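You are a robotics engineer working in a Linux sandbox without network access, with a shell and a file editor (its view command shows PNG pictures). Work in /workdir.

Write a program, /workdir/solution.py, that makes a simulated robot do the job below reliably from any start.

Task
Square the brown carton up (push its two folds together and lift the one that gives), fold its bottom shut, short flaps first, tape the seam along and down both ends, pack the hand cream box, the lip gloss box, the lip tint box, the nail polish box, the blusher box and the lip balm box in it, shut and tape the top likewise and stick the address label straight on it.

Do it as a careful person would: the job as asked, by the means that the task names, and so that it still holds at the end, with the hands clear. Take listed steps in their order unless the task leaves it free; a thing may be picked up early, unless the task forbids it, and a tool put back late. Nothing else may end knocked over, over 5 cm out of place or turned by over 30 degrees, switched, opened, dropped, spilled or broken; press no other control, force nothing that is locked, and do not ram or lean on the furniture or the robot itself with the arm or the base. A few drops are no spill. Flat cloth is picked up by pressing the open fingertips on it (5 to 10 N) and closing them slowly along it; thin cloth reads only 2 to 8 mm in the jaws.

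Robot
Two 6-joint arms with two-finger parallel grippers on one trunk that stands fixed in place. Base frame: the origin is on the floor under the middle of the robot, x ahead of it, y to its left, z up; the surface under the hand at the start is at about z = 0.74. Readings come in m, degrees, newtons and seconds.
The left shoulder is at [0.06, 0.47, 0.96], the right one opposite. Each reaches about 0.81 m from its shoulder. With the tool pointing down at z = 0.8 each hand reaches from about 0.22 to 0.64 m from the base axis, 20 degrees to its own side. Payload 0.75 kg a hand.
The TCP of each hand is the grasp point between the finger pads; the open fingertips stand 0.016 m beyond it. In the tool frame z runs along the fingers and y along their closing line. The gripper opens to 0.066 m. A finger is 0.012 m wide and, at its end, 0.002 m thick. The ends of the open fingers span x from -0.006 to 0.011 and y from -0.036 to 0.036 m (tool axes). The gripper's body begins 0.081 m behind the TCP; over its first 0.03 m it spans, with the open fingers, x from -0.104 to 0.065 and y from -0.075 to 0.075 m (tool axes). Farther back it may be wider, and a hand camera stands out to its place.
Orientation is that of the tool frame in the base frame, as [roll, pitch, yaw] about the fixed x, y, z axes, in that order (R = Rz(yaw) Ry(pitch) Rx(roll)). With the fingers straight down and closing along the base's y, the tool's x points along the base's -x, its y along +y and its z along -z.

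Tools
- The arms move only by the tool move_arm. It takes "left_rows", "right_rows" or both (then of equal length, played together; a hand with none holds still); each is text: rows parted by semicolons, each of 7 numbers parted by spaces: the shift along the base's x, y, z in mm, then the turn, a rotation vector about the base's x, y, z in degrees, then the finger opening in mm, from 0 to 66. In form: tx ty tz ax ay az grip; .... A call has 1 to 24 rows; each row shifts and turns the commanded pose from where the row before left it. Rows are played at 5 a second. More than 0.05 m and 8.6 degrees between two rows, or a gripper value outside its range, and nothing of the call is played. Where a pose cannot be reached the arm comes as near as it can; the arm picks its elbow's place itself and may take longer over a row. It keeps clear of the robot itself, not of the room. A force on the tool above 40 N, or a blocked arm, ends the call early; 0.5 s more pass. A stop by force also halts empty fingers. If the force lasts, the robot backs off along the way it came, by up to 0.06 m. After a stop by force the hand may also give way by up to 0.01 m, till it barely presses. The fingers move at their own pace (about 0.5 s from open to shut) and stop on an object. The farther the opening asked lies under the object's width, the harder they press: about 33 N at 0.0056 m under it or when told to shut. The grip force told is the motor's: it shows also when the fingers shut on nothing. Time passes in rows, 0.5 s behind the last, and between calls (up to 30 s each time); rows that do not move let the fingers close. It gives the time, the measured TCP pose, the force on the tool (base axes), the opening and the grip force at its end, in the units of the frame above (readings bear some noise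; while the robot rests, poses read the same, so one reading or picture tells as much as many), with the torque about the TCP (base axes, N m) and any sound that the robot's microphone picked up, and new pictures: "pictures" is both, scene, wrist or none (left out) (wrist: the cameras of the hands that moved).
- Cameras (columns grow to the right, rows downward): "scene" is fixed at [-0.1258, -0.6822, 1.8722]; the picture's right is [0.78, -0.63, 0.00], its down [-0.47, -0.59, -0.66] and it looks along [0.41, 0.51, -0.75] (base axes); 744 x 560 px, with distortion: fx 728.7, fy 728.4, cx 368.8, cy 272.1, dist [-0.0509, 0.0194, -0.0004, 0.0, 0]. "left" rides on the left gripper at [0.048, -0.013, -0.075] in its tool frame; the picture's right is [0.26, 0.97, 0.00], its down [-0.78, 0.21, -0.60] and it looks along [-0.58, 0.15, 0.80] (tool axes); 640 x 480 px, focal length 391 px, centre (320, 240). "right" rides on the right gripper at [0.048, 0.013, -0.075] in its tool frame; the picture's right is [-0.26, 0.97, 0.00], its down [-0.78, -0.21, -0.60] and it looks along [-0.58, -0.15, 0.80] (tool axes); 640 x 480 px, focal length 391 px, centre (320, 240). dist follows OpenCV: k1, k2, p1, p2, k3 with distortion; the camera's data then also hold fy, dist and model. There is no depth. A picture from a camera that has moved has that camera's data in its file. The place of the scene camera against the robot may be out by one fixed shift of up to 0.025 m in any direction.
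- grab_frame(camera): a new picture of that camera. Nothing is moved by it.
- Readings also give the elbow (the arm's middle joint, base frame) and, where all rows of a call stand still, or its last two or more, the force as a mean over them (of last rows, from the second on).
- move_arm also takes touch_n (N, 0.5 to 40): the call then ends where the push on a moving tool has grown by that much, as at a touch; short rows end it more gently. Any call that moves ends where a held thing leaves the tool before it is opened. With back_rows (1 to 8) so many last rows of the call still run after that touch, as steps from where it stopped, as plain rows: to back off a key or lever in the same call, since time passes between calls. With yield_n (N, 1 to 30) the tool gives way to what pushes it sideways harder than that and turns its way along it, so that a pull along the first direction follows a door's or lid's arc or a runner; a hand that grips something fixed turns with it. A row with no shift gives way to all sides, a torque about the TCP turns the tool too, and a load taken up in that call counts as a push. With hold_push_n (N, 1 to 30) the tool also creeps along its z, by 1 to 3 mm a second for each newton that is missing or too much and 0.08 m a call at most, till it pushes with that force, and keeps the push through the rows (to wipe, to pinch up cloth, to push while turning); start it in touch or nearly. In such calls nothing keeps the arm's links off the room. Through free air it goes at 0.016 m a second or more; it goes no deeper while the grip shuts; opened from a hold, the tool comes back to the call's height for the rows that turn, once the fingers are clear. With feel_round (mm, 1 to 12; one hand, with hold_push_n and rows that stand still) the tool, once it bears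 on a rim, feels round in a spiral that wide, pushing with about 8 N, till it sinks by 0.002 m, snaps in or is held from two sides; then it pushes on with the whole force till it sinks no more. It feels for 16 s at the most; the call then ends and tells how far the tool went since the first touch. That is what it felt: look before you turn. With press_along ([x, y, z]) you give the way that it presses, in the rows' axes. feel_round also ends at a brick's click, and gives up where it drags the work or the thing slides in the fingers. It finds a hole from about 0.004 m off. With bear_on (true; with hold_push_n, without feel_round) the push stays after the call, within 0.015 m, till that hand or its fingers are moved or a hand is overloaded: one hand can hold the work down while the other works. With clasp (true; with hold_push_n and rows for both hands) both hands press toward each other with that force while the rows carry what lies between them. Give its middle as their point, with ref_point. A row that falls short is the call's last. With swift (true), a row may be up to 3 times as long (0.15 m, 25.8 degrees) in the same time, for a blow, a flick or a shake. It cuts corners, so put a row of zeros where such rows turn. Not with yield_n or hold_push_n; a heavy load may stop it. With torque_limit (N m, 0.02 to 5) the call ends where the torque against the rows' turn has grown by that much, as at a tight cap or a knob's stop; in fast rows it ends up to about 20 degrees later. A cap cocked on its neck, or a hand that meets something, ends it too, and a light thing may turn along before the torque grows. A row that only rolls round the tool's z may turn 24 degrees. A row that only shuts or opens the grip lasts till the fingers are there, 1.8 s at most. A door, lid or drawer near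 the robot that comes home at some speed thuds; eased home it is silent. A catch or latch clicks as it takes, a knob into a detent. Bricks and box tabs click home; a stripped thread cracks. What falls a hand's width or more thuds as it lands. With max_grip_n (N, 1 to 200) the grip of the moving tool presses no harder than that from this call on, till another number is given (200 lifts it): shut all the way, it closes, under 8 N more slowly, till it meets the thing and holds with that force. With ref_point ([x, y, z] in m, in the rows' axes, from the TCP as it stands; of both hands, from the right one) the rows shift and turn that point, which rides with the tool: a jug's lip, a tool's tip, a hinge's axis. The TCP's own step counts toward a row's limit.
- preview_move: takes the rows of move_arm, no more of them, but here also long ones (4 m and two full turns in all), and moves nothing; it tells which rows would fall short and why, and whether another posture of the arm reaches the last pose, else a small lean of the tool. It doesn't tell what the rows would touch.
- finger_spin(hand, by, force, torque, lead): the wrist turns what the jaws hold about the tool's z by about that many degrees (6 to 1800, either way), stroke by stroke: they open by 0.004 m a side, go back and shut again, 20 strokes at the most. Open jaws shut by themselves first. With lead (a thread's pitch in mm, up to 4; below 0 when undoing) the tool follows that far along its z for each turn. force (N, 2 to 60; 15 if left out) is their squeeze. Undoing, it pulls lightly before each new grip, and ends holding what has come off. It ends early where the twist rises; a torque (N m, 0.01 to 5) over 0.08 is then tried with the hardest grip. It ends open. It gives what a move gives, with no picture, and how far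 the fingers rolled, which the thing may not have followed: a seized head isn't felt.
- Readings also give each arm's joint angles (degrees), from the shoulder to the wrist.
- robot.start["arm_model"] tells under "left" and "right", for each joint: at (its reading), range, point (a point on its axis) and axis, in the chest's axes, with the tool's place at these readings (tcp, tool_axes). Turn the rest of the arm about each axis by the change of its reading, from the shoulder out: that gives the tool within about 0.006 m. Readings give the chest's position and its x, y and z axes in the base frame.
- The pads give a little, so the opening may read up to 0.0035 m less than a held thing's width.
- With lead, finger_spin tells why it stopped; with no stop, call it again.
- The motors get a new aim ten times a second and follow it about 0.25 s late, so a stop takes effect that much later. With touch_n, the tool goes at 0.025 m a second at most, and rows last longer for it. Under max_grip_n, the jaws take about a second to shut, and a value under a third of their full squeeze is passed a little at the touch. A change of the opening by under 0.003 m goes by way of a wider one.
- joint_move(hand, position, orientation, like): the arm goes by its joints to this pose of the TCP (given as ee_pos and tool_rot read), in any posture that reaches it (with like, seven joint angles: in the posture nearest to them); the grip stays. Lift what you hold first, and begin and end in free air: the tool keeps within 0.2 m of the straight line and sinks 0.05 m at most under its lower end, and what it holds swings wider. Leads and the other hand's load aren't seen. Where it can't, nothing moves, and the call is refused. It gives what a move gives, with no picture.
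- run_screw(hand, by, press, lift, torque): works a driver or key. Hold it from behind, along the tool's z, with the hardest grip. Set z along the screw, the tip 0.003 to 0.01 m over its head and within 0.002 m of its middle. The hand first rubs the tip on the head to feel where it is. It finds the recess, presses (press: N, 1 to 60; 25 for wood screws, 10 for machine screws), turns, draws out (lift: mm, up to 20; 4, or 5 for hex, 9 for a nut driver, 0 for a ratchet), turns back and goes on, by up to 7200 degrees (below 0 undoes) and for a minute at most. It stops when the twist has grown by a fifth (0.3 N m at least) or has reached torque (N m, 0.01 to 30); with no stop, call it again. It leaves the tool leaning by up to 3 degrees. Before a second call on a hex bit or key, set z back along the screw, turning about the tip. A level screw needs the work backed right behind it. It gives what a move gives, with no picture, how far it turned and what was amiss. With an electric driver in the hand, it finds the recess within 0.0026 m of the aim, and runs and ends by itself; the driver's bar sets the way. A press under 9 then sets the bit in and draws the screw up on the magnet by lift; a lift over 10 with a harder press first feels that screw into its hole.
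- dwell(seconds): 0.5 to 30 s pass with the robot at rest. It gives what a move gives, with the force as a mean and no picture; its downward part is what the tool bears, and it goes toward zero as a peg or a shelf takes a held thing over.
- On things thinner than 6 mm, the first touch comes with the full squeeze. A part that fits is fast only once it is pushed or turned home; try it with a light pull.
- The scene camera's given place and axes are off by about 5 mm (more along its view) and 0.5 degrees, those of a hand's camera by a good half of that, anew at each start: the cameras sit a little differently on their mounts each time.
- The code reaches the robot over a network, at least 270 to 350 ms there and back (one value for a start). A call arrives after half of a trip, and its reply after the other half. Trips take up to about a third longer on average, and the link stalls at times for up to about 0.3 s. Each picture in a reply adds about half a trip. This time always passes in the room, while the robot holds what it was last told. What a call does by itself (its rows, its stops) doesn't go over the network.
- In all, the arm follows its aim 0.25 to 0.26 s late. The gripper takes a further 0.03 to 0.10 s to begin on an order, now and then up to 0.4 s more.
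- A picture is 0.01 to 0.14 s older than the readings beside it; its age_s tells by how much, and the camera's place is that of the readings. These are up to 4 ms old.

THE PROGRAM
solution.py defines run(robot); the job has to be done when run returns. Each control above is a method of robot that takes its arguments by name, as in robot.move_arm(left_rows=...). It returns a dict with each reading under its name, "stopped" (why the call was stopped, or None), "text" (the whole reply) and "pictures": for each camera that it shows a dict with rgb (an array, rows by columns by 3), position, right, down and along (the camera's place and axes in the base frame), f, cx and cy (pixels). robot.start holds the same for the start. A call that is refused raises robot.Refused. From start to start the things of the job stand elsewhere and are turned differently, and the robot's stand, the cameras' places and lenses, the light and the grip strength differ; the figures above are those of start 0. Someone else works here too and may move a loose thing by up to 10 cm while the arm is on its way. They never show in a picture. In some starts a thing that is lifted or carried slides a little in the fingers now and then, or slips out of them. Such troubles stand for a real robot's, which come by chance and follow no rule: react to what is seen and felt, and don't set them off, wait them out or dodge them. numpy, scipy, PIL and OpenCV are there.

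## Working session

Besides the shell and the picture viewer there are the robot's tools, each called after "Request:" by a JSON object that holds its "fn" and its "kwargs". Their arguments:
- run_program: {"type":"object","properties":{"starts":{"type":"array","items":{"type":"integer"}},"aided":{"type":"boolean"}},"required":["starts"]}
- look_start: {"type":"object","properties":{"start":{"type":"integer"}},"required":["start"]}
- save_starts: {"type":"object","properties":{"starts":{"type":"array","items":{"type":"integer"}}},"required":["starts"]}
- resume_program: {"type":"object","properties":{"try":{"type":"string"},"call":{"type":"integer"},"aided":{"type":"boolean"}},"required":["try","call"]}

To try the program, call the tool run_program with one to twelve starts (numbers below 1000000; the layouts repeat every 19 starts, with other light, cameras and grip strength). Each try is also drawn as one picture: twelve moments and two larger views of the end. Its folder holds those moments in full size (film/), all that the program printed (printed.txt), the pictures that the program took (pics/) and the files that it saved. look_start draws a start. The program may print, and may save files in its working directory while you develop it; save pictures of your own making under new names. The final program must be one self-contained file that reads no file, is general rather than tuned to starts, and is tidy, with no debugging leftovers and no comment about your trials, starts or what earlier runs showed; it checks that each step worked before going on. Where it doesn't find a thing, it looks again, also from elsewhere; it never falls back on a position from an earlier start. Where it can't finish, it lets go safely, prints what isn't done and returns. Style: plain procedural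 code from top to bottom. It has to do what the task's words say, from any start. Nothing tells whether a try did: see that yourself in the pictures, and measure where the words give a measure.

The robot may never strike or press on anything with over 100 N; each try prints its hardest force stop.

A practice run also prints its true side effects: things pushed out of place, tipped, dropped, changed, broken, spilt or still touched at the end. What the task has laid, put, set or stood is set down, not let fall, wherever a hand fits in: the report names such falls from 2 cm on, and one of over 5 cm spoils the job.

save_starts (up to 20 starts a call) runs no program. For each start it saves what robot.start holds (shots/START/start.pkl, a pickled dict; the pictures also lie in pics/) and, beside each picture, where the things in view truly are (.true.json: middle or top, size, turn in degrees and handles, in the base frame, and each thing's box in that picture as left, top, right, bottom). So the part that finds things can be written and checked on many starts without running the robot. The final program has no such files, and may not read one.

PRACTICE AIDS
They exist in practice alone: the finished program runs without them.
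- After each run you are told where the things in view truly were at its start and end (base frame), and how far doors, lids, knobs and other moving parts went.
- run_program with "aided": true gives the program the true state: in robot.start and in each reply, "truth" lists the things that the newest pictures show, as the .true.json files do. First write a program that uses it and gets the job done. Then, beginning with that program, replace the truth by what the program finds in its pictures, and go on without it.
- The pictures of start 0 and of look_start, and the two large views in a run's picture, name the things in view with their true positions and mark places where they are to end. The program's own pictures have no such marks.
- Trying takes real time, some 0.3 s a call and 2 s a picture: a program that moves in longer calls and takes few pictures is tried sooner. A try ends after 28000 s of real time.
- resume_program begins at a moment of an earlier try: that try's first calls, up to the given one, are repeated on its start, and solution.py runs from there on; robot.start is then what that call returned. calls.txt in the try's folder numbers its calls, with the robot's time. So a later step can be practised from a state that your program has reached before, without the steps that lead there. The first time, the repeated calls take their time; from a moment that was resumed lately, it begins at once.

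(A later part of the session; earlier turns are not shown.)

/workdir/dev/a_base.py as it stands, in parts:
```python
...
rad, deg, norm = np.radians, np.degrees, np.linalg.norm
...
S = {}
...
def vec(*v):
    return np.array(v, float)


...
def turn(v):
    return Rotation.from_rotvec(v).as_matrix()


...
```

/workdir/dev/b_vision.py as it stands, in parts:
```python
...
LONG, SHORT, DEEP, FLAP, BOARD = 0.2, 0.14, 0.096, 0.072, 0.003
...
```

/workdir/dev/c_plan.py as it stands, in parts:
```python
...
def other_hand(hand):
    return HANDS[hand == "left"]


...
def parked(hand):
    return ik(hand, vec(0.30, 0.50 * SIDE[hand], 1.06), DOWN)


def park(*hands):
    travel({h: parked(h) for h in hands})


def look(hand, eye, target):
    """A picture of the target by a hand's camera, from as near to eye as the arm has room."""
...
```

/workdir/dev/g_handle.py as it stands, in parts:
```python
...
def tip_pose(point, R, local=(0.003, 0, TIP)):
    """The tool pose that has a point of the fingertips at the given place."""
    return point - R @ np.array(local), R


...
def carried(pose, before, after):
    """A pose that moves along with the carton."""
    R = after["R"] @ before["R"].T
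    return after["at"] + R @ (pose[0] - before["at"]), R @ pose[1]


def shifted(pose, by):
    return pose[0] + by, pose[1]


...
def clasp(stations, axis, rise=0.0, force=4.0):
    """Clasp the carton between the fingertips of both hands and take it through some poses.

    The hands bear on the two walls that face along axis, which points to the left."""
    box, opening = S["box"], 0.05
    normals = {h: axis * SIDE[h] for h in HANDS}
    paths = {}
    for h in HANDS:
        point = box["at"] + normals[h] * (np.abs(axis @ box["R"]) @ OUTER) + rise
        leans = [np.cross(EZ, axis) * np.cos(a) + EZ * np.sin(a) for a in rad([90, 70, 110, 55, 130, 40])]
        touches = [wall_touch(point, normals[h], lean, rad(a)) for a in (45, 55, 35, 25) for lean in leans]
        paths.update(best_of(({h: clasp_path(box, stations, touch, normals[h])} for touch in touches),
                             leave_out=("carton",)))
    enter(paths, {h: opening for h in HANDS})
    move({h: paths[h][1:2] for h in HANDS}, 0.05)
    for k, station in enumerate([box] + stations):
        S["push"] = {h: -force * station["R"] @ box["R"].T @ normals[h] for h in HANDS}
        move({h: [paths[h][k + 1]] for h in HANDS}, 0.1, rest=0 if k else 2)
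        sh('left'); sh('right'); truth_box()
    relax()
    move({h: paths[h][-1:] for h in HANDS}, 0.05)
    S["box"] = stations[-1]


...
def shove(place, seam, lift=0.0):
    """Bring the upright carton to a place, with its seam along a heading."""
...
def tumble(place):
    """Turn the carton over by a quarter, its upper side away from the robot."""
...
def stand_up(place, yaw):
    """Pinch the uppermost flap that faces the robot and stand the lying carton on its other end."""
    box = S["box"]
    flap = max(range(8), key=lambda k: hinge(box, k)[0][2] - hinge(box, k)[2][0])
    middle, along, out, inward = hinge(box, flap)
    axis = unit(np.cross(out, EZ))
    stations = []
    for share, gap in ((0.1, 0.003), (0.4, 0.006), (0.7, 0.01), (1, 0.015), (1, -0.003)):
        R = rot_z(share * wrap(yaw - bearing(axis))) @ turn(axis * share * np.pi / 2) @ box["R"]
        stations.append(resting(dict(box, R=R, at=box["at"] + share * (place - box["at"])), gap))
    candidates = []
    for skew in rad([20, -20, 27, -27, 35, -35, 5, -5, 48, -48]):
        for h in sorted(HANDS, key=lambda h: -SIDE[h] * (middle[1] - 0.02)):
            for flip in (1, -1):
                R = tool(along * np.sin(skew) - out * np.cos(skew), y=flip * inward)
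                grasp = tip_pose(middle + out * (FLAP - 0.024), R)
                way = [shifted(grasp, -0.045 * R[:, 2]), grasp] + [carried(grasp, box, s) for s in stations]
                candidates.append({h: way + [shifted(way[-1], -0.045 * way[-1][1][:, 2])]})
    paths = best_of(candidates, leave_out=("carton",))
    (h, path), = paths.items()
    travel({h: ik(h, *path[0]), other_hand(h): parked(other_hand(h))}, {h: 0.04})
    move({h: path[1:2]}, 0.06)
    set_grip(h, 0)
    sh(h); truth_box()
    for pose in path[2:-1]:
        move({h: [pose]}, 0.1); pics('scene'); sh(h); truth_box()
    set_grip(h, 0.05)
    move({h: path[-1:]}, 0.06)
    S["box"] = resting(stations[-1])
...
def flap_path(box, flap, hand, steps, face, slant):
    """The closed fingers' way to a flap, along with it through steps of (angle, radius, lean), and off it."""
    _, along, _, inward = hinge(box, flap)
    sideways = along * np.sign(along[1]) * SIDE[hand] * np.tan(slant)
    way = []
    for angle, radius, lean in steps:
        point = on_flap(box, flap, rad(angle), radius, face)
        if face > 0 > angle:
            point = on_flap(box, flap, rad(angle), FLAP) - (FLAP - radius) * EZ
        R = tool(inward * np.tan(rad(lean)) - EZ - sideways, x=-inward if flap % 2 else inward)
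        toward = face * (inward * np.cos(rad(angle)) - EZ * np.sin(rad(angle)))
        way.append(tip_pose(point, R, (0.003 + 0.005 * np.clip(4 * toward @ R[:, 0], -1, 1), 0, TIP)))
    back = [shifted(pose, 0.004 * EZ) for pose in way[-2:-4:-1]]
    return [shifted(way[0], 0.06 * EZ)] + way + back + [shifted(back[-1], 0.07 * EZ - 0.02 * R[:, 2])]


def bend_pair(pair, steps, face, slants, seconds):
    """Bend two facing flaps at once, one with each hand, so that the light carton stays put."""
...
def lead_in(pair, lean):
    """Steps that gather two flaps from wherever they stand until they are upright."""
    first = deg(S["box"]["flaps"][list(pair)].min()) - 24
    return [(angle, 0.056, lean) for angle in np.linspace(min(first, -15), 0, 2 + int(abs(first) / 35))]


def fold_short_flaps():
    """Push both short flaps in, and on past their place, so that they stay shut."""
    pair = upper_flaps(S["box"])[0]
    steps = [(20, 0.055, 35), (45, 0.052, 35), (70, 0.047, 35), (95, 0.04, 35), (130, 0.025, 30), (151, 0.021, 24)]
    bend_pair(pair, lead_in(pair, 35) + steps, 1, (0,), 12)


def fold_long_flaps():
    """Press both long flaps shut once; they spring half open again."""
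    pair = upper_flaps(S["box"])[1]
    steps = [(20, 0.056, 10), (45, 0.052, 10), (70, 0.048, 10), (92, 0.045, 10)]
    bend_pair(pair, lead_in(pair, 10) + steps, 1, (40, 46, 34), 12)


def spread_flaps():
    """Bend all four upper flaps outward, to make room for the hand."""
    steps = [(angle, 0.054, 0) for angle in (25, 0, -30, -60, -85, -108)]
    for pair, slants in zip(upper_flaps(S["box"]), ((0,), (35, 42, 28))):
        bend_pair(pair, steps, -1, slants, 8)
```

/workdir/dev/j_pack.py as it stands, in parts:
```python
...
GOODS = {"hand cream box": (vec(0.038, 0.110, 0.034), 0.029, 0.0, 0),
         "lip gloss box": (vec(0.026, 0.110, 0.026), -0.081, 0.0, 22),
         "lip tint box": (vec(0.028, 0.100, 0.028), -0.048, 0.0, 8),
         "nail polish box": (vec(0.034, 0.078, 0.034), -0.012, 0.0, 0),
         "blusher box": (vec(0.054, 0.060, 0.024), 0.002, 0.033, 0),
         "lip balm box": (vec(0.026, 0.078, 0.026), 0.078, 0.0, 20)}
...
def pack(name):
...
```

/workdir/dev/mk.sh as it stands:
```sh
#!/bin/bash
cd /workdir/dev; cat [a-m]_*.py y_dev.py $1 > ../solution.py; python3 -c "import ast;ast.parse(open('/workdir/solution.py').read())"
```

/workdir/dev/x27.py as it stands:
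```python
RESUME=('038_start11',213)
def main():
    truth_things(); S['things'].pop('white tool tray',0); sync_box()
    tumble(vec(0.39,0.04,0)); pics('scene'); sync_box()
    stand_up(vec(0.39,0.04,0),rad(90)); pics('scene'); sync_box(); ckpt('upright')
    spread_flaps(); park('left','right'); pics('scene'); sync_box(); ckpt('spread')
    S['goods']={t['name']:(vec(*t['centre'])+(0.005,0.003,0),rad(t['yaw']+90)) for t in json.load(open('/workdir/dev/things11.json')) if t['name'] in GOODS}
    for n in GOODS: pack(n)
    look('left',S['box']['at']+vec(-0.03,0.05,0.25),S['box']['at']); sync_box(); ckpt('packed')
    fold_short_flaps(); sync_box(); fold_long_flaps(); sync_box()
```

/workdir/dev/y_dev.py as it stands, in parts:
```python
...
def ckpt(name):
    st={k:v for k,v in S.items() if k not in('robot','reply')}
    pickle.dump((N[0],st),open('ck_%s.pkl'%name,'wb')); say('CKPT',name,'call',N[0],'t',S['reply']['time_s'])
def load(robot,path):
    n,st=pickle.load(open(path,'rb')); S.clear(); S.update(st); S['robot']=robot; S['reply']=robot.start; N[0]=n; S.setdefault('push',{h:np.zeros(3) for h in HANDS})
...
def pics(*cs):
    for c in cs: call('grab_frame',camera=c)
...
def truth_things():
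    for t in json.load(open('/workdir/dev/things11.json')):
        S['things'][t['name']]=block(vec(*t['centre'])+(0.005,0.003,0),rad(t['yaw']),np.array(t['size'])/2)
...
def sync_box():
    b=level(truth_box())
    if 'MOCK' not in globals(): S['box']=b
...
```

```bash
cd /workdir/dev; sed -i 's/tumble(vec(0.39,0.04,0))/tumble(vec(0.46,0.04,0))/' x27.py; ./mk.sh x27.py; timeout 200 python3 mock.py | grep -v '^   box' | tail -60 | cut -c1-200
```

```text
cand
  why right [ 0.355 -0.106  0.89 ] z [ 0.    0.71 -0.71] (array([  37,   17,  114,   66,   38, -104]), 'gap 0.097')
  why right [ 0.355 -0.076  0.87 ] z [ 0.    0.71 -0.71] (array([  41,   22,  111,   69,   35, -104]), 'gap 0.081')
  why right [ 0.355 -0.076  0.878] z [ 0.    0.71 -0.71] (array([  41,   21,  110,   67,   36, -102]), 'gap 0.088')
  why right [ 0.388 -0.076  0.918] z [-0.35  0.71 -0.61] (array([ 32,  32,  87,  58,  68, -71]), 'gap 0.123')
  why right [ 0.428 -0.076  0.91 ] z [-0.61  0.71 -0.35] (array([ 27,  53,  60,  66,  94, -48]), 'gap 0.076')
  why right [ 0.47  -0.076  0.86 ] z [-0.71  0.71  0.  ] None
  why right [ 0.47  -0.076  0.846] z [-0.71  0.71  0.  ] None
  why right [ 0.47  -0.096  0.866] z [-0.71  0.71  0.  ] (array([ 23,  87,  14,  86, 112, -11]), 'gap -0.002')
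cand
  why right [ 0.352 -0.106  0.889] z [ 0.24  0.71 -0.66] (array([  43,   13,  124,   93,   21, -140]), 'gap 0.095')
  why right [ 0.352 -0.076  0.869] z [ 0.24  0.71 -0.66] (array([  46,   18,  120,  101,   19, -146]), 'gap 0.079')
  why right [ 0.352 -0.076  0.877] z [ 0.24  0.71 -0.66] (array([  46,   17,  120,   97,   19, -142]), 'gap 0.087')
  why right [ 0.384 -0.076  0.919] z [-0.12  0.71 -0.7 ] (array([ 36,  23,  98,  56,  51, -84]), 'gap 0.128')
  why right [ 0.426 -0.076  0.912] z [-0.46  0.71 -0.54] (array([ 29,  43,  71,  58,  81, -62]), 'gap 0.107')
  why right [ 0.469 -0.076  0.863] z [-0.66  0.71 -0.24] (array([ 25,  76,  27,  72, 104, -32]), 'gap 0.025')
  why right [ 0.469 -0.076  0.849] z [-0.66  0.71 -0.24] (array([ 25,  78,  25,  72, 104, -32]), 'gap 0.019')
  why right [ 0.469 -0.096  0.869] z [-0.66  0.71 -0.24] (array([ 23,  71,  36,  70, 104, -36]), 'gap 0.017')
Traceback (most recent call last):
  File "/workdir/solution.py", line 1339, in run
    main()
    ~~~~^^
  File "/workdir/solution.py", line 1420, in main
    tumble(vec(0.46,0.04,0)); pics('scene'); sync_box()
    ~~~~~~^^^^^^^^^^^^^^^^^^
  File "/workdir/solution.py", line 992, in tumble
    clasp(stations, axis, 0.035 * np.cross(EZ, axis))
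    ~~~~~^^^^^^^^^^^^^^^^^^^^^^^^^^^^^^^^^^^^^^^^^^^^
  File "/workdir/solution.py", line 956, in clasp
    paths.update(best_of(({h: clasp_path(box, stations, touch, normals[h])} for touch in touches),
                 ~~~~~~~^^^^^^^^^^^^^^^^^^^^^^^^^^^^^^^^^^^^^^^^^^^^^^^^^^^^^^^^^^^^^^^^^^^^^^^^^^
  File "/workdir/solution.py", line 1391, in best_of
    try: return _best_of(candidates,enough,**o)
                ~~~~~~~~^^^^^^^^^^^^^^^^^^^^^^^
  File "/workdir/solution.py", line 734, in best_of
    raise Unfinished("the hands have no room for their next move")
Unfinished: the hands have no room for their next move

CKPT end call 213 t 1
```

```bash
cd /workdir/dev; for x in 0.42 0.44; do sed -i "s/tumble(vec([0-9.]*,0.04,0))/tumble(vec($x,0.04,0))/" x27.py; ./mk.sh x27.py; echo == $x; WHY=0 timeout 200 python3 mock.py | grep -v '^   box' | tail -32 | cut -c1-200; done
```

```text
== 0.42
Traceback (most recent call last):
  File "/workdir/solution.py", line 1339, in run
    main()
    ~~~~^^
  File "/workdir/solution.py", line 1420, in main
    tumble(vec(0.42,0.04,0)); pics('scene'); sync_box()
    ~~~~~~^^^^^^^^^^^^^^^^^^
  File "/workdir/solution.py", line 992, in tumble
    clasp(stations, axis, 0.035 * np.cross(EZ, axis))
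    ~~~~~^^^^^^^^^^^^^^^^^^^^^^^^^^^^^^^^^^^^^^^^^^^^
  File "/workdir/solution.py", line 956, in clasp
    paths.update(best_of(({h: clasp_path(box, stations, touch, normals[h])} for touch in touches),
                 ~~~~~~~^^^^^^^^^^^^^^^^^^^^^^^^^^^^^^^^^^^^^^^^^^^^^^^^^^^^^^^^^^^^^^^^^^^^^^^^^^
  File "/workdir/solution.py", line 1391, in best_of
    try: return _best_of(candidates,enough,**o)
                ~~~~~~~~^^^^^^^^^^^^^^^^^^^^^^^
  File "/workdir/solution.py", line 734, in best_of
    raise Unfinished("the hands have no room for their next move")
Unfinished: the hands have no room for their next move

CKPT end call 213 t 1

== 0.44
Traceback (most recent call last):
  File "/workdir/solution.py", line 1339, in run
    main()
    ~~~~^^
  File "/workdir/solution.py", line 1420, in main
    tumble(vec(0.44,0.04,0)); pics('scene'); sync_box()
    ~~~~~~^^^^^^^^^^^^^^^^^^
  File "/workdir/solution.py", line 992, in tumble
    clasp(stations, axis, 0.035 * np.cross(EZ, axis))
    ~~~~~^^^^^^^^^^^^^^^^^^^^^^^^^^^^^^^^^^^^^^^^^^^^
  File "/workdir/solution.py", line 956, in clasp
    paths.update(best_of(({h: clasp_path(box, stations, touch, normals[h])} for touch in touches),
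                 ~~~~~~~^^^^^^^^^^^^^^^^^^^^^^^^^^^^^^^^^^^^^^^^^^^^^^^^^^^^^^^^^^^^^^^^^^^^^^^^^^
  File "/workdir/solution.py", line 1391, in best_of
    try: return _best_of(candidates,enough,**o)
                ~~~~~~~~^^^^^^^^^^^^^^^^^^^^^^^
  File "/workdir/solution.py", line 734, in best_of
    raise Unfinished("the hands have no room for their next move")
Unfinished: the hands have no room for their next move

CKPT end call 213 t 1
```

```bash
cd /workdir/dev; python3 - <<'E'
s=open('g_handle.py').read()
s=s.replace("((0.1, 0.003), (0.4, 0.006), (0.7, 0.01), (1, 0.015), (1, -0.003))","((0.3, 0.004), (0.65, 0.01), (1, 0.015), (1, -0.003))")
s=s.replace("""                grasp = tip_pose(middle + out * (FLAP - 0.024), R)
                way = [shifted(grasp, -0.045 * R[:, 2]), grasp] + [carried(grasp, box, s) for s in stations]
""","""                grasp, first = (tip_pose(middle + out * (FLAP - 0.024), turn(axis * a) @ R) for a in (0, rad(24)))
                way = [shifted(first, -0.04 * first[1][:, 2]), first] + [carried(grasp, box, s) for s in stations]
""")
s=s.replace("other_hand(h): parked(other_hand(h))}, {h: 0.04})","other_hand(h): parked(other_hand(h))}, {h: 0.05})")
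open('g_handle.py','w').write(s)
E
sed -i "s/tumble(vec([0-9.]*,0.04,0))/tumble(vec(0.39,0.04,0))/" x27.py; ./mk.sh x27.py;  timeout 200 python3 mock.py | grep -v '^   box' | tail -52 | cut -c1-200
```

```text
CKPT upright call 238 t 40.7
cand
  why left [0.391 0.109 0.958] z [ 0. -0. -1.] (array([-47,  28,  70,   0,  82,  40]), 'gap 0.237')
  why left [0.391 0.109 0.898] z [ 0. -0. -1.] (array([-47,  31,  77,   0,  73,  40]), 'gap 0.188')
  why left [0.39  0.132 0.904] z [ 0. -0. -1.] (array([-46,  27,  82,   0,  71,  42]), 'gap 0.192')
  why left [0.389 0.159 0.898] z [ 0. -0. -1.] (array([-43,  24,  89,   0,  68,  44]), 'gap 0.186')
  why left [0.388 0.179 0.878] z [ 0. -0. -1.] (array([-42,  23,  94,   0,  63,  46]), 'gap 0.171')
  why left [0.388 0.19  0.856] z [ 0. -0. -1.] (array([-40,  23,  98,   0,  59,  47]), 'gap 0.155')
  why left [0.387 0.195 0.835] z [ 0. -0. -1.] (array([-40,  25, 100,   0,  55,  47]), 'gap 0.141')
  why left [0.388 0.19  0.86 ] z [ 0. -0. -1.] (array([-40,  23,  97,   0,  59,  47]), 'gap 0.158')
  why left [0.388 0.179 0.882] z [ 0. -0. -1.] (array([-42,  22,  94,   0,  64,  46]), 'gap 0.174')
  why left [0.388 0.179 0.972] z [ 0. -0. -1.] (array([-42,  17,  84,   0,  79,  46]), 'gap 0.248')
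  why right [ 0.389 -0.029  0.958] z [ 0.  0. -1.] (array([ 53,  44,  42,   0,  94, -39]), 'gap 0.236')
  why right [ 0.389 -0.029  0.898] z [ 0.  0. -1.] (array([ 53,  44,  53,   0,  83, -39]), 'gap 0.186')
  why right [ 0.39  -0.052  0.904] z [ 0.  0. -1.] (array([ 52,  39,  60,   0,  80, -41]), 'gap 0.191')
  why right [ 0.391 -0.079  0.898] z [ 0.  0. -1.] (array([ 50,  35,  69,   0,  76, -43]), 'gap 0.178')
  why right [ 0.392 -0.099  0.878] z [ 0.  0. -1.] (array([ 48,  33,  76,   0,  71, -45]), 'gap 0.154')
  why right [ 0.392 -0.11   0.856] z [ 0.  0. -1.] (array([ 47,  34,  80,   0,  66, -45]), 'gap 0.130')
  why right [ 0.393 -0.115  0.835] z [ 0.  0. -1.] (array([ 47,  35,  83,   0,  63, -46]), 'gap 0.108')
  why right [ 0.392 -0.11   0.86 ] z [ 0.  0. -1.] (array([ 47,  33,  80,   0,  67, -45]), 'gap 0.134')
  why right [ 0.392 -0.099  0.882] z [ 0.  0. -1.] (array([ 48,  33,  76,   0,  71, -45]), 'gap 0.158')
  why right [ 0.392 -0.099  0.972] z [ 0.  0. -1.] (array([ 48,  29,  65,   0,  86, -45]), 'gap 0.246')
Traceback (most recent call last):
  File "/workdir/solution.py", line 1339, in run
    main()
    ~~~~^^
  File "/workdir/solution.py", line 1422, in main
    spread_flaps(); park('left','right'); pics('scene'); sync_box(); ckpt('spread')
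    ~~~~~~~~~~~~^^
  File "/workdir/solution.py", line 1125, in spread_flaps
    bend_pair(pair, steps, -1, slants, 8)
    ~~~~~~~~~^^^^^^^^^^^^^^^^^^^^^^^^^^^^
  File "/workdir/solution.py", line 1084, in bend_pair
    paths = best_of(({h: flap_path(box, flaps[h], h, steps, face, rad(slant)) for h in HANDS}
  File "/workdir/solution.py", line 1391, in best_of
    try: return _best_of(candidates,enough,**o)
                ~~~~~~~~^^^^^^^^^^^^^^^^^^^^^^^
  File "/workdir/solution.py", line 734, in best_of
    raise Unfinished("the hands have no room for their next move")
Unfinished: the hands have no room for their next move

CKPT end call 238 t 40.7
```

```bash
cd /workdir/dev; python3 - <<'E'
s=open('g_handle.py').read()
s=s.replace("x=-inward if flap % 2 else inward)","x=-inward if flap % 2 and face > 0 else inward)")
open('g_handle.py','w').write(s)
E
./mk.sh x27.py;  WHY=1 timeout 200 python3 mock.py | grep -v '^   box' | tail -52 | cut -c1-200
```

```text
    blusher box {'centre': [0.447, 0.388, 0.757], 'yaw': -92.0, 'tilt': 0, 'foot_top_z': [0.745, 0.769]}
lip balm box [-0.003 -1.     0.006 -1.    -0.007 -1.    -1.    -1.   ]
    lip balm box {'centre': [0.449, 0.463, 0.758], 'yaw': -92.0, 'tilt': 0, 'foot_top_z': [0.745, 0.771]}
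    lip balm box {'centre': [0.449, 0.463, 0.758], 'yaw': -92.0, 'tilt': 0, 'foot_top_z': [0.745, 0.771]}
CKPT packed call 319 t 254.3
cand
  why left [0.543 0.053 0.901] z [-0.13 -0.64 -0.76] (array([-30,  58,  34, -40,  76, -21]), 'gap 0.031')
  why left [0.543 0.053 0.841] z [-0.13 -0.64 -0.76] (array([-30,  61,  40, -41,  70, -15]), 'gap 0.010')
  why left [0.531 0.053 0.873] z [-0.13 -0.64 -0.76] (array([-30,  56,  45, -41,  70, -16]), 'gap 0.032')
  why left [0.506 0.053 0.896] z [-0.13 -0.64 -0.76] (array([-32,  48,  55, -42,  67, -15]), 'gap 0.064')
  why left [0.473 0.053 0.905] z [-0.13 -0.64 -0.76] (array([-33,  41,  67, -43,  63, -13]), 'gap 0.098')
  why left [0.454 0.053 0.902] z [-0.13 -0.64 -0.76] (array([-35,  38,  73, -44,  60, -12]), 'gap 0.115')
  why left [0.436 0.053 0.887] z [-0.13 -0.64 -0.76] (array([-36,  36,  79, -46,  56,  -9]), 'gap 0.126')
  why left [0.427 0.053 0.867] z [-0.13 -0.64 -0.76] (array([-36,  37,  83, -48,  53,  -6]), 'gap 0.128')
  why left [0.419 0.053 0.85 ] z [-0.13 -0.64 -0.76] (array([-37,  37,  85, -50,  50,  -3]), 'gap 0.122')
  why left [0.427 0.053 0.871] z [-0.13 -0.64 -0.76] (array([-36,  36,  82, -48,  53,  -6]), 'gap 0.129')
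  why left [0.436 0.053 0.891] z [-0.13 -0.64 -0.76] (array([-36,  36,  79, -46,  56,  -9]), 'gap 0.128')
  why left [0.438 0.066 0.976] z [-0.13 -0.64 -0.76] (array([-34,  29,  73, -41,  66, -18]), 'gap 0.154')
  why right [0.237 0.027 0.901] z [ 0.13  0.64 -0.76] (array([  68,   19,  106,   24,   16, -130]), 'gap 0.086')
  why right [0.237 0.027 0.841] z [ 0.13  0.64 -0.76] (array([  68,   26,  108,   51,    9, -158]), 'gap 0.030')
  why right [0.249 0.027 0.873] z [ 0.13  0.64 -0.76] (array([  66,   23,  106,   35,   13, -143]), 'gap 0.063')
  why right [0.274 0.027 0.896] z [ 0.13  0.64 -0.76] (array([  63,   22,  102,   32,   19, -141]), 'gap 0.096')
  why right [0.307 0.027 0.905] z [ 0.13  0.64 -0.76] (array([  59,   23,   98,   32,   23, -144]), 'gap 0.122')
  why right [0.326 0.027 0.902] z [ 0.13  0.64 -0.76] (array([  57,   25,   95,   34,   25, -147]), 'gap 0.120')
  why right [0.344 0.027 0.887] z [ 0.13  0.64 -0.76] (array([  55,   28,   93,   37,   25, -152]), 'gap 0.108')
  why right [0.353 0.027 0.867] z [ 0.13  0.64 -0.76] (array([  54,   31,   93,   41,   24, -157]), 'gap 0.091')
  why right [0.361 0.027 0.85 ] z [ 0.13  0.64 -0.76] (array([  53,   34,   92,   45,   23, -161]), 'gap 0.079')
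  why right [0.353 0.027 0.871] z [ 0.13  0.64 -0.76] (array([  54,   31,   92,   41,   24, -156]), 'gap 0.095')
  why right [0.344 0.027 0.891] z [ 0.13  0.64 -0.76] (array([  55,   28,   93,   37,   25, -151]), 'gap 0.112')
  why right [0.342 0.014 0.976] z [ 0.13  0.64 -0.76] (array([  55,   19,   90,   26,   36, -139]), 'gap 0.195')
Traceback (most recent call last):
  File "/workdir/solution.py", line 1339, in run
    main()
    ~~~~^^
  File "/workdir/solution.py", line 1426, in main
    fold_short_flaps(); sync_box(); fold_long_flaps(); sync_box()
                                    ~~~~~~~~~~~~~~~^^
  File "/workdir/solution.py", line 1118, in fold_long_flaps
    bend_pair(pair, lead_in(pair, 10) + steps, 1, (40, 46, 34), 12)
    ~~~~~~~~~^^^^^^^^^^^^^^^^^^^^^^^^^^^^^^^^^^^^^^^^^^^^^^^^^^^^^^
  File "/workdir/solution.py", line 1084, in bend_pair
    paths = best_of(({h: flap_path(box, flaps[h], h, steps, face, rad(slant)) for h in HANDS}
  File "/workdir/solution.py", line 1391, in best_of
    try: return _best_of(candidates,enough,**o)
                ~~~~~~~~^^^^^^^^^^^^^^^^^^^^^^^
  File "/workdir/solution.py", line 734, in best_of
    raise Unfinished("the hands have no room for their next move")
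Unfinished: the hands have no room for their next move

CKPT end call 333 t 288.3
```

```bash
cd /workdir/dev; python3 - <<'E'
s=open('g_handle.py').read()
s=s.replace("""    steps = [(20, 0.056, 10), (45, 0.052, 10), (70, 0.048, 10), (92, 0.045, 10)]
    bend_pair(pair, lead_in(pair, 10) + steps, 1, (40, 46, 34), 12)""","""    steps = [(20, 0.056, 30), (45, 0.052, 30), (70, 0.048, 30), (92, 0.044, 30)]
    bend_pair(pair, lead_in(pair, 30) + steps, 1, (0, 15, -15, 30), 12)""")
open('g_handle.py','w').write(s)
s=open('x27.py').read()
s=s.replace("fold_long_flaps()","ckpt('short'); shove(vec(0.37,-0.005,0),rad(150)); sync_box(); fold_long_flaps()")
open('x27.py','w').write(s)
E
./mk.sh x27.py;  WHY=1 timeout 200 python3 mock.py | grep -v '^   ' | tail -52 | cut -c1-200
```

```text
CKPT upright call 238 t 40.7
CKPT spread call 264 t 112.4
hand cream box [-0.033 -1.    -0.014 -1.     0.001 -1.    -0.012 -1.   ]
lip gloss box [-0.02  -1.    -0.014 -1.    -0.008 -1.    -0.018 -1.   ]
lip tint box [ 0.003  0.003  0.01  -0.016 -0.003 -0.027 -0.016 -0.022]
nail polish box [-0.031 -1.    -0.012 -0.012  0.001 -0.031 -0.012 -0.018]
blusher box [ 0.027 -1.     0.034 -1.     0.02  -1.     0.002 -0.021]
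lip balm box [-0.003 -1.     0.006 -1.    -0.007 -1.    -1.    -1.   ]
CKPT packed call 319 t 254.3
CKPT short call 333 t 288.3
cand
  why left [0.39  0.186 0.819] z [-0.   -0.71 -0.71] (array([-23,  26, 118, -74,  42, 127]), 'gap 0.077')
  why left [0.39  0.156 0.799] z [-0.   -0.71 -0.71] (array([-28,  30, 115, -78,  40, 129]), 'gap 0.061')
  why left [0.344 0.134 0.799] z [ 0.24 -0.66 -0.71] (array([ -41,   24,  129, -125,   25,  149]), 'gap 0.054')
  why left [0.302 0.099 0.799] z [ 0.45 -0.54 -0.71] (array([ -60,   24,  131,  159,   20, -167]), 'gap 0.017')
  why left [0.27  0.053 0.799] z [ 0.61 -0.35 -0.71] (array([ -76,   29,  119,   94,   31, -131]), 'gap -0.020')
  why left [0.27  0.053 0.799] z [ 0.61 -0.35 -0.71] (array([ -76,   29,  119,   94,   31, -131]), 'gap -0.020')
  why left [0.252 0.063 0.819] z [ 0.61 -0.35 -0.71] (array([ -78,   24,  122,   90,   32, -128]), 'gap -0.000')
Traceback (most recent call last):
  File "/workdir/solution.py", line 1339, in run
  File "/workdir/solution.py", line 1426, in main
  File "/workdir/solution.py", line 981, in shove
  File "/workdir/solution.py", line 956, in clasp
  File "/workdir/solution.py", line 1391, in best_of
  File "/workdir/solution.py", line 734, in best_of
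Unfinished: the hands have no room for their next move

CKPT end call 333 t 288.3
```

```bash
cd /workdir/dev; cat > x27.py <<'E'
RESUME=('038_start11',213)
def main():
    truth_things(); S['things'].pop('white tool tray',0); sync_box()
    tumble(vec(0.39,0.04,0)); pics('scene'); sync_box()
    stand_up(vec(0.38,0.0,0),rad(float(os.environ.get('T',150)))); pics('scene'); sync_box(); ckpt('upright')
    spread_flaps(); park('left','right'); pics('scene'); sync_box(); ckpt('spread')
    S['goods']={t['name']:(vec(*t['centre'])+(0.005,0.003,0),rad(t['yaw']+90)) for t in json.load(open('/workdir/dev/things11.json')) if t['name'] in GOODS}
    for n in GOODS: pack(n)
    look('left',S['box']['at']+vec(-0.03,0.05,0.25),S['box']['at']); sync_box(); ckpt('packed')
    fold_short_flaps(); sync_box(); ckpt('short'); fold_long_flaps(); sync_box()
E
./mk.sh x27.py; for T in 150 135; do echo == $T; T=$T WHY=1 timeout 200 python3 mock.py | grep -v '^   ' | tail -52 | cut -c1-200; done
```

```text
== 150
CKPT upright call 238 t 41.1
cand
  why left [0.315 0.039 0.958] z [ 0. -0. -1.] (array([-59,  30,  66,   0,  84, 148]), 'gap 0.215')
  why left [0.315 0.039 0.898] z [ 0. -0. -1.] (array([-59,  33,  73,   0,  74, 148]), 'gap 0.156')
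  why left [0.295 0.049 0.904] z [ 0. -0. -1.] (array([-61,  29,  79,   0,  72, 146]), 'gap 0.159')
  why left [0.271 0.062 0.898] z [ 0. -0. -1.] (array([-63,  25,  86,   0,  69, 145]), 'gap 0.146')
  why left [0.253 0.071 0.878] z [ 0. -0. -1.] (array([-64,  24,  93,   0,  64, 143]), 'gap 0.123')
  why left [0.243 0.076 0.856] z [ 0. -0. -1.] (array([-65,  24,  97,   0,  59, 142]), 'gap 0.099')
  why left [0.239 0.078 0.835] z [ 0. -0. -1.] (array([-65,  26,  99,   0,  55, 142]), 'gap 0.078')
  why left [0.243 0.076 0.86 ] z [ 0. -0. -1.] (array([-65,  24,  96,   0,  60, 142]), 'gap 0.103')
  why left [0.253 0.071 0.882] z [ 0. -0. -1.] (array([-64,  23,  92,   0,  64, 143]), 'gap 0.127')
  why left [0.253 0.071 0.972] z [ 0. -0. -1.] (array([-64,  18,  83,   0,  79, 143]), 'gap 0.216')
  why right [ 0.445 -0.039  0.958] z [ 0.  0. -1.] None
  why right [ 0.445 -0.039  0.898] z [ 0.  0. -1.] (array([48, 54, 34,  0, 92, 76]), 'gap 0.159')
  why right [ 0.465 -0.049  0.904] z [ 0.  0. -1.] (array([46, 58, 25,  0, 97, 73]), 'gap 0.142')
  why right [ 0.489 -0.062  0.898] z [ 0.  0. -1.] None
  why right [ 0.507 -0.071  0.878] z [ 0.  0. -1.] None
  why right [ 0.517 -0.076  0.856] z [ 0.  0. -1.] None
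  why right [ 0.521 -0.078  0.835] z [ 0.  0. -1.] None
  why right [ 0.517 -0.076  0.86 ] z [ 0.  0. -1.] None
  why right [ 0.507 -0.071  0.882] z [ 0.  0. -1.] None
  why right [ 0.507 -0.071  0.972] z [ 0.  0. -1.] None
Traceback (most recent call last):
  File "/workdir/solution.py", line 1339, in run
  File "/workdir/solution.py", line 1422, in main
  File "/workdir/solution.py", line 1125, in spread_flaps
  File "/workdir/solution.py", line 1084, in bend_pair
  File "/workdir/solution.py", line 1391, in best_of
  File "/workdir/solution.py", line 734, in best_of
Unfinished: the hands have no room for their next move

CKPT end call 238 t 41.1

== 135
CKPT upright call 238 t 40.7
cand
  why left [0.328 0.054 0.958] z [ 0. -0. -1.] (array([-57,  29,  68,   0,  83, 165]), 'gap 0.217')
  why left [0.328 0.054 0.898] z [ 0. -0. -1.] (array([-57,  31,  75,   0,  73, 165]), 'gap 0.162')
  why left [0.311 0.069 0.904] z [ 0. -0. -1.] (array([-58,  27,  82,   0,  71, 164]), 'gap 0.161')
  why left [0.291 0.088 0.898] z [ 0. -0. -1.] (array([-59,  23,  90,   0,  67, 163]), 'gap 0.148')
  why left [0.276 0.101 0.878] z [ 0. -0. -1.] (array([-60,  21,  97,   0,  62, 163]), 'gap 0.125')
  why left [0.268 0.109 0.856] z [ 0. -0. -1.] (array([-60,  21, 101,   0,  57, 162]), 'gap 0.102')
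  why left [0.264 0.112 0.835] z [ 0. -0. -1.] (array([-60,  23, 104,   0,  53, 162]), 'gap 0.080')
  why left [0.268 0.109 0.86 ] z [ 0. -0. -1.] (array([-60,  21, 101,   0,  58, 162]), 'gap 0.105')
  why left [0.276 0.101 0.882] z [ 0. -0. -1.] (array([-60,  21,  97,   0,  63, 163]), 'gap 0.129')
  why left [0.276 0.101 0.972] z [ 0. -0. -1.] (array([-60,  15,  87,   0,  78, 163]), 'gap 0.217')
  why right [ 0.432 -0.054  0.958] z [ 0.  0. -1.] (array([48, 47, 35,  0, 97, 90]), 'gap 0.204')
  why right [ 0.432 -0.054  0.898] z [ 0.  0. -1.] (array([48, 47, 48,  0, 85, 90]), 'gap 0.184')
  why right [ 0.449 -0.069  0.904] z [ 0.  0. -1.] (array([46, 47, 47,  0, 86, 88]), 'gap 0.170')
  why right [ 0.469 -0.088  0.898] z [ 0.  0. -1.] (array([43, 47, 47,  0, 86, 85]), 'gap 0.149')
  why right [ 0.484 -0.101  0.878] z [ 0.  0. -1.] (array([41, 49, 48,  0, 83, 83]), 'gap 0.128')
  why right [ 0.492 -0.109  0.856] z [ 0.  0. -1.] (array([40, 50, 50,  0, 80, 82]), 'gap 0.113')
  why right [ 0.496 -0.112  0.835] z [ 0.  0. -1.] (array([39, 51, 51,  0, 77, 82]), 'gap 0.102')
  why right [ 0.492 -0.109  0.86 ] z [ 0.  0. -1.] (array([40, 50, 50,  0, 81, 82]), 'gap 0.114')
  why right [ 0.484 -0.101  0.882] z [ 0.  0. -1.] (array([41, 48, 48,  0, 84, 83]), 'gap 0.130')
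  why right [ 0.484 -0.101  0.972] z [ 0.  0. -1.] (array([ 41,  51,  26,   0, 103,  83]), 'gap 0.160')
Traceback (most recent call last):
  File "/workdir/solution.py", line 1339, in run
  File "/workdir/solution.py", line 1422, in main
  File "/workdir/solution.py", line 1125, in spread_flaps
  File "/workdir/solution.py", line 1084, in bend_pair
  File "/workdir/solution.py", line 1391, in best_of
  File "/workdir/solution.py", line 734, in best_of
Unfinished: the hands have no room for their next move

CKPT end call 238 t 40.7
```

```bash
cd /workdir/dev; python3 - <<'E'
s=open('g_handle.py').read()
s=s.replace("for a in (45, 55, 35, 25) for lean","for a in (45, 55, 64, 35, 25) for lean")
open('g_handle.py','w').write(s)
s=open('x27.py').read()
s=s.replace("vec(0.38,0.0,0),rad(float(os.environ.get('T',150)))","vec(0.38,0.04,0),rad(90)")
s=s.replace("fold_long_flaps()","shove(vec(0.37,-0.005,0),rad(150)); sync_box(); fold_long_flaps()")
open('x27.py','w').write(s)
E
./mk.sh x27.py;  WHY=1 timeout 200 python3 mock.py | grep -v '^   ' | tail -52 | cut -c1-200
```

```text
CKPT upright call 238 t 41.1
CKPT spread call 264 t 112.8
hand cream box [-0.033 -1.    -0.014 -1.     0.001 -1.    -0.012 -1.   ]
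lip gloss box [-0.02  -1.    -0.014 -1.    -0.008 -1.    -0.018 -1.   ]
lip tint box [ 0.003  0.003  0.01  -0.016 -0.003 -0.027 -0.016 -0.022]
nail polish box [-0.031 -1.    -0.012 -0.012  0.001 -0.031 -0.012 -0.018]
blusher box [ 0.027 -1.     0.034 -1.     0.02  -1.     0.002 -0.021]
lip balm box [-0.003 -1.     0.006 -1.    -0.007 -1.    -1.    -1.   ]
CKPT packed call 319 t 255.1
CKPT short call 333 t 289.1
CKPT end call 354 t 341.0
```

Request:
{"fn": "resume_program", "kwargs": {"try": "038_start11", "call": 213, "aided": true}}

```text
start 11: the program ran to its end; ended at 799 s after 116 calls; force stops 4, the hardest at 52 N; side effects: pc carton left top is still touched; pc carton right top is still touched; picture: runs/042_start11/film.png
truly, at the start (base frame, m): brown carton middle [0.466, 0.104, 0.742], turned -91.0 degrees; hand cream box middle [0.587, 0.385, 0.762], turned -92.0 degrees; brown carton inside top [0.424, 0.105, 0.813], turned -91.0 degrees; lip gloss box middle [0.589, 0.46, 0.758], turned -92.0 degrees; lip tint box middle [0.445, 0.313, 0.759], turned -92.0 degrees; nail polish box middle [0.585, 0.31, 0.762], turned -92.0 degrees; blusher box middle [0.447, 0.388, 0.757], turned -92.0 degrees; lip balm box middle [0.449, 0.463, 0.758], turned -92.0 degrees; address label middle [0.441, -0.398, 0.82], turned -84.0 degrees; brown carton back bottom flap middle [0.379, -0.034, 0.751], turned to 0.0 degrees (shut 90.0, open 0.0); brown carton front bottom flap middle [0.382, 0.106, 0.742], turned to 0.0 degrees (shut 90.0, open 0.0); brown carton right bottom flap middle [0.382, -0.064, 0.744], turned to -0.0 degrees (shut 90.0, open 0.0); brown carton left bottom flap middle [0.387, 0.136, 0.748], turned to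 0.0 degrees (shut 90.0, open 0.0); brown carton back wall middle [0.463, -0.036, 0.751], turned to 178.0 degrees (shut 90.0, open 0.0); brown carton right wall middle [0.462, -0.067, 0.744], turned to 2.0 degrees (shut 90.0, open 0.0); brown carton left wall middle [0.467, 0.134, 0.748], turned to 2.0 degrees (shut 90.0, open 0.0)
truly, at the end (base frame, m): brown carton middle [0.345, 0.064, 0.79], turned -146.0 degrees; hand cream box middle [0.32, 0.12, 0.762], turned -136.0 degrees; brown carton inside top [0.305, 0.124, 0.748], turned -146.0 degrees; lip gloss box middle [0.241, 0.062, 0.76], turned -145.0 degrees; lip tint box middle [0.262, 0.079, 0.761], turned -145.0 degrees; nail polish box middle [0.315, 0.071, 0.785], turned -143.0 degrees; blusher box middle [0.26, 0.129, 0.799], turned -145.0 degrees; lip balm box middle [0.382, 0.128, 0.786], turned -131.0 degrees; address label middle [0.441, -0.398, 0.82], turned -84.0 degrees; brown carton left top flap middle [0.386, 0.179, 0.87], turned to 0.6 degrees (shut 90.0, open 0.0); brown carton right top flap middle [0.217, 0.063, 0.87], turned to -1.9 degrees (shut 90.0, open 0.0); brown carton right wall middle [0.218, 0.064, 0.79], turned to 87.3 degrees (shut 90.0, open 0.0); brown carton left wall middle [0.386, 0.179, 0.79], turned to 87.3 degrees (shut 90.0, open 0.0); brown carton right bottom flap middle [0.246, 0.086, 0.745], turned to 89.7 degrees (shut 90.0, open 0.0); brown carton back top flap middle [0.27, 0.163, 0.868], turned to 32.9 degrees (shut 90.0, open 0.0); brown carton left bottom flap middle [0.357, 0.158, 0.745], turned to 89.7 degrees (shut 90.0, open 0.0)
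truly, parts that move: brown carton back bottom flap turns from 90 (shut) to 0 (open) degrees: 0 at the start, 0 to 90.3 on the way, 90 at the end; brown carton front bottom flap turns from 90 (shut) to 0 (open) degrees: 0 at the start, 0 to 90.1 on the way, 90 at the end; brown carton right bottom flap turns from 90 (shut) to 0 (open) degrees: -0 at the start, -0 to 91.1 on the way, 89.7 at the end; brown carton left bottom flap turns from 90 (shut) to 0 (open) degrees: 0 at the start, 0 to 90.2 on the way, 89.7 at the end; brown carton back wall turns from 90 (shut) to 0 (open) degrees: 178 at the start, 92.7 to 178 on the way, 92.7 at the end; brown carton right wall turns from 90 (shut) to 0 (open) degrees: 2 at the start, 2 to 87.3 on the way, 87.3 at the end; brown carton left wall turns from 90 (shut) to 0 (open) degrees: 2 at the start, 2 to 87.3 on the way, 87.3 at the end; brown carton front top flap turns from 90 (shut) to 0 (open) degrees: 1.4 at the start, -92.4 to 1.4 on the way, -53.9 at the end
```

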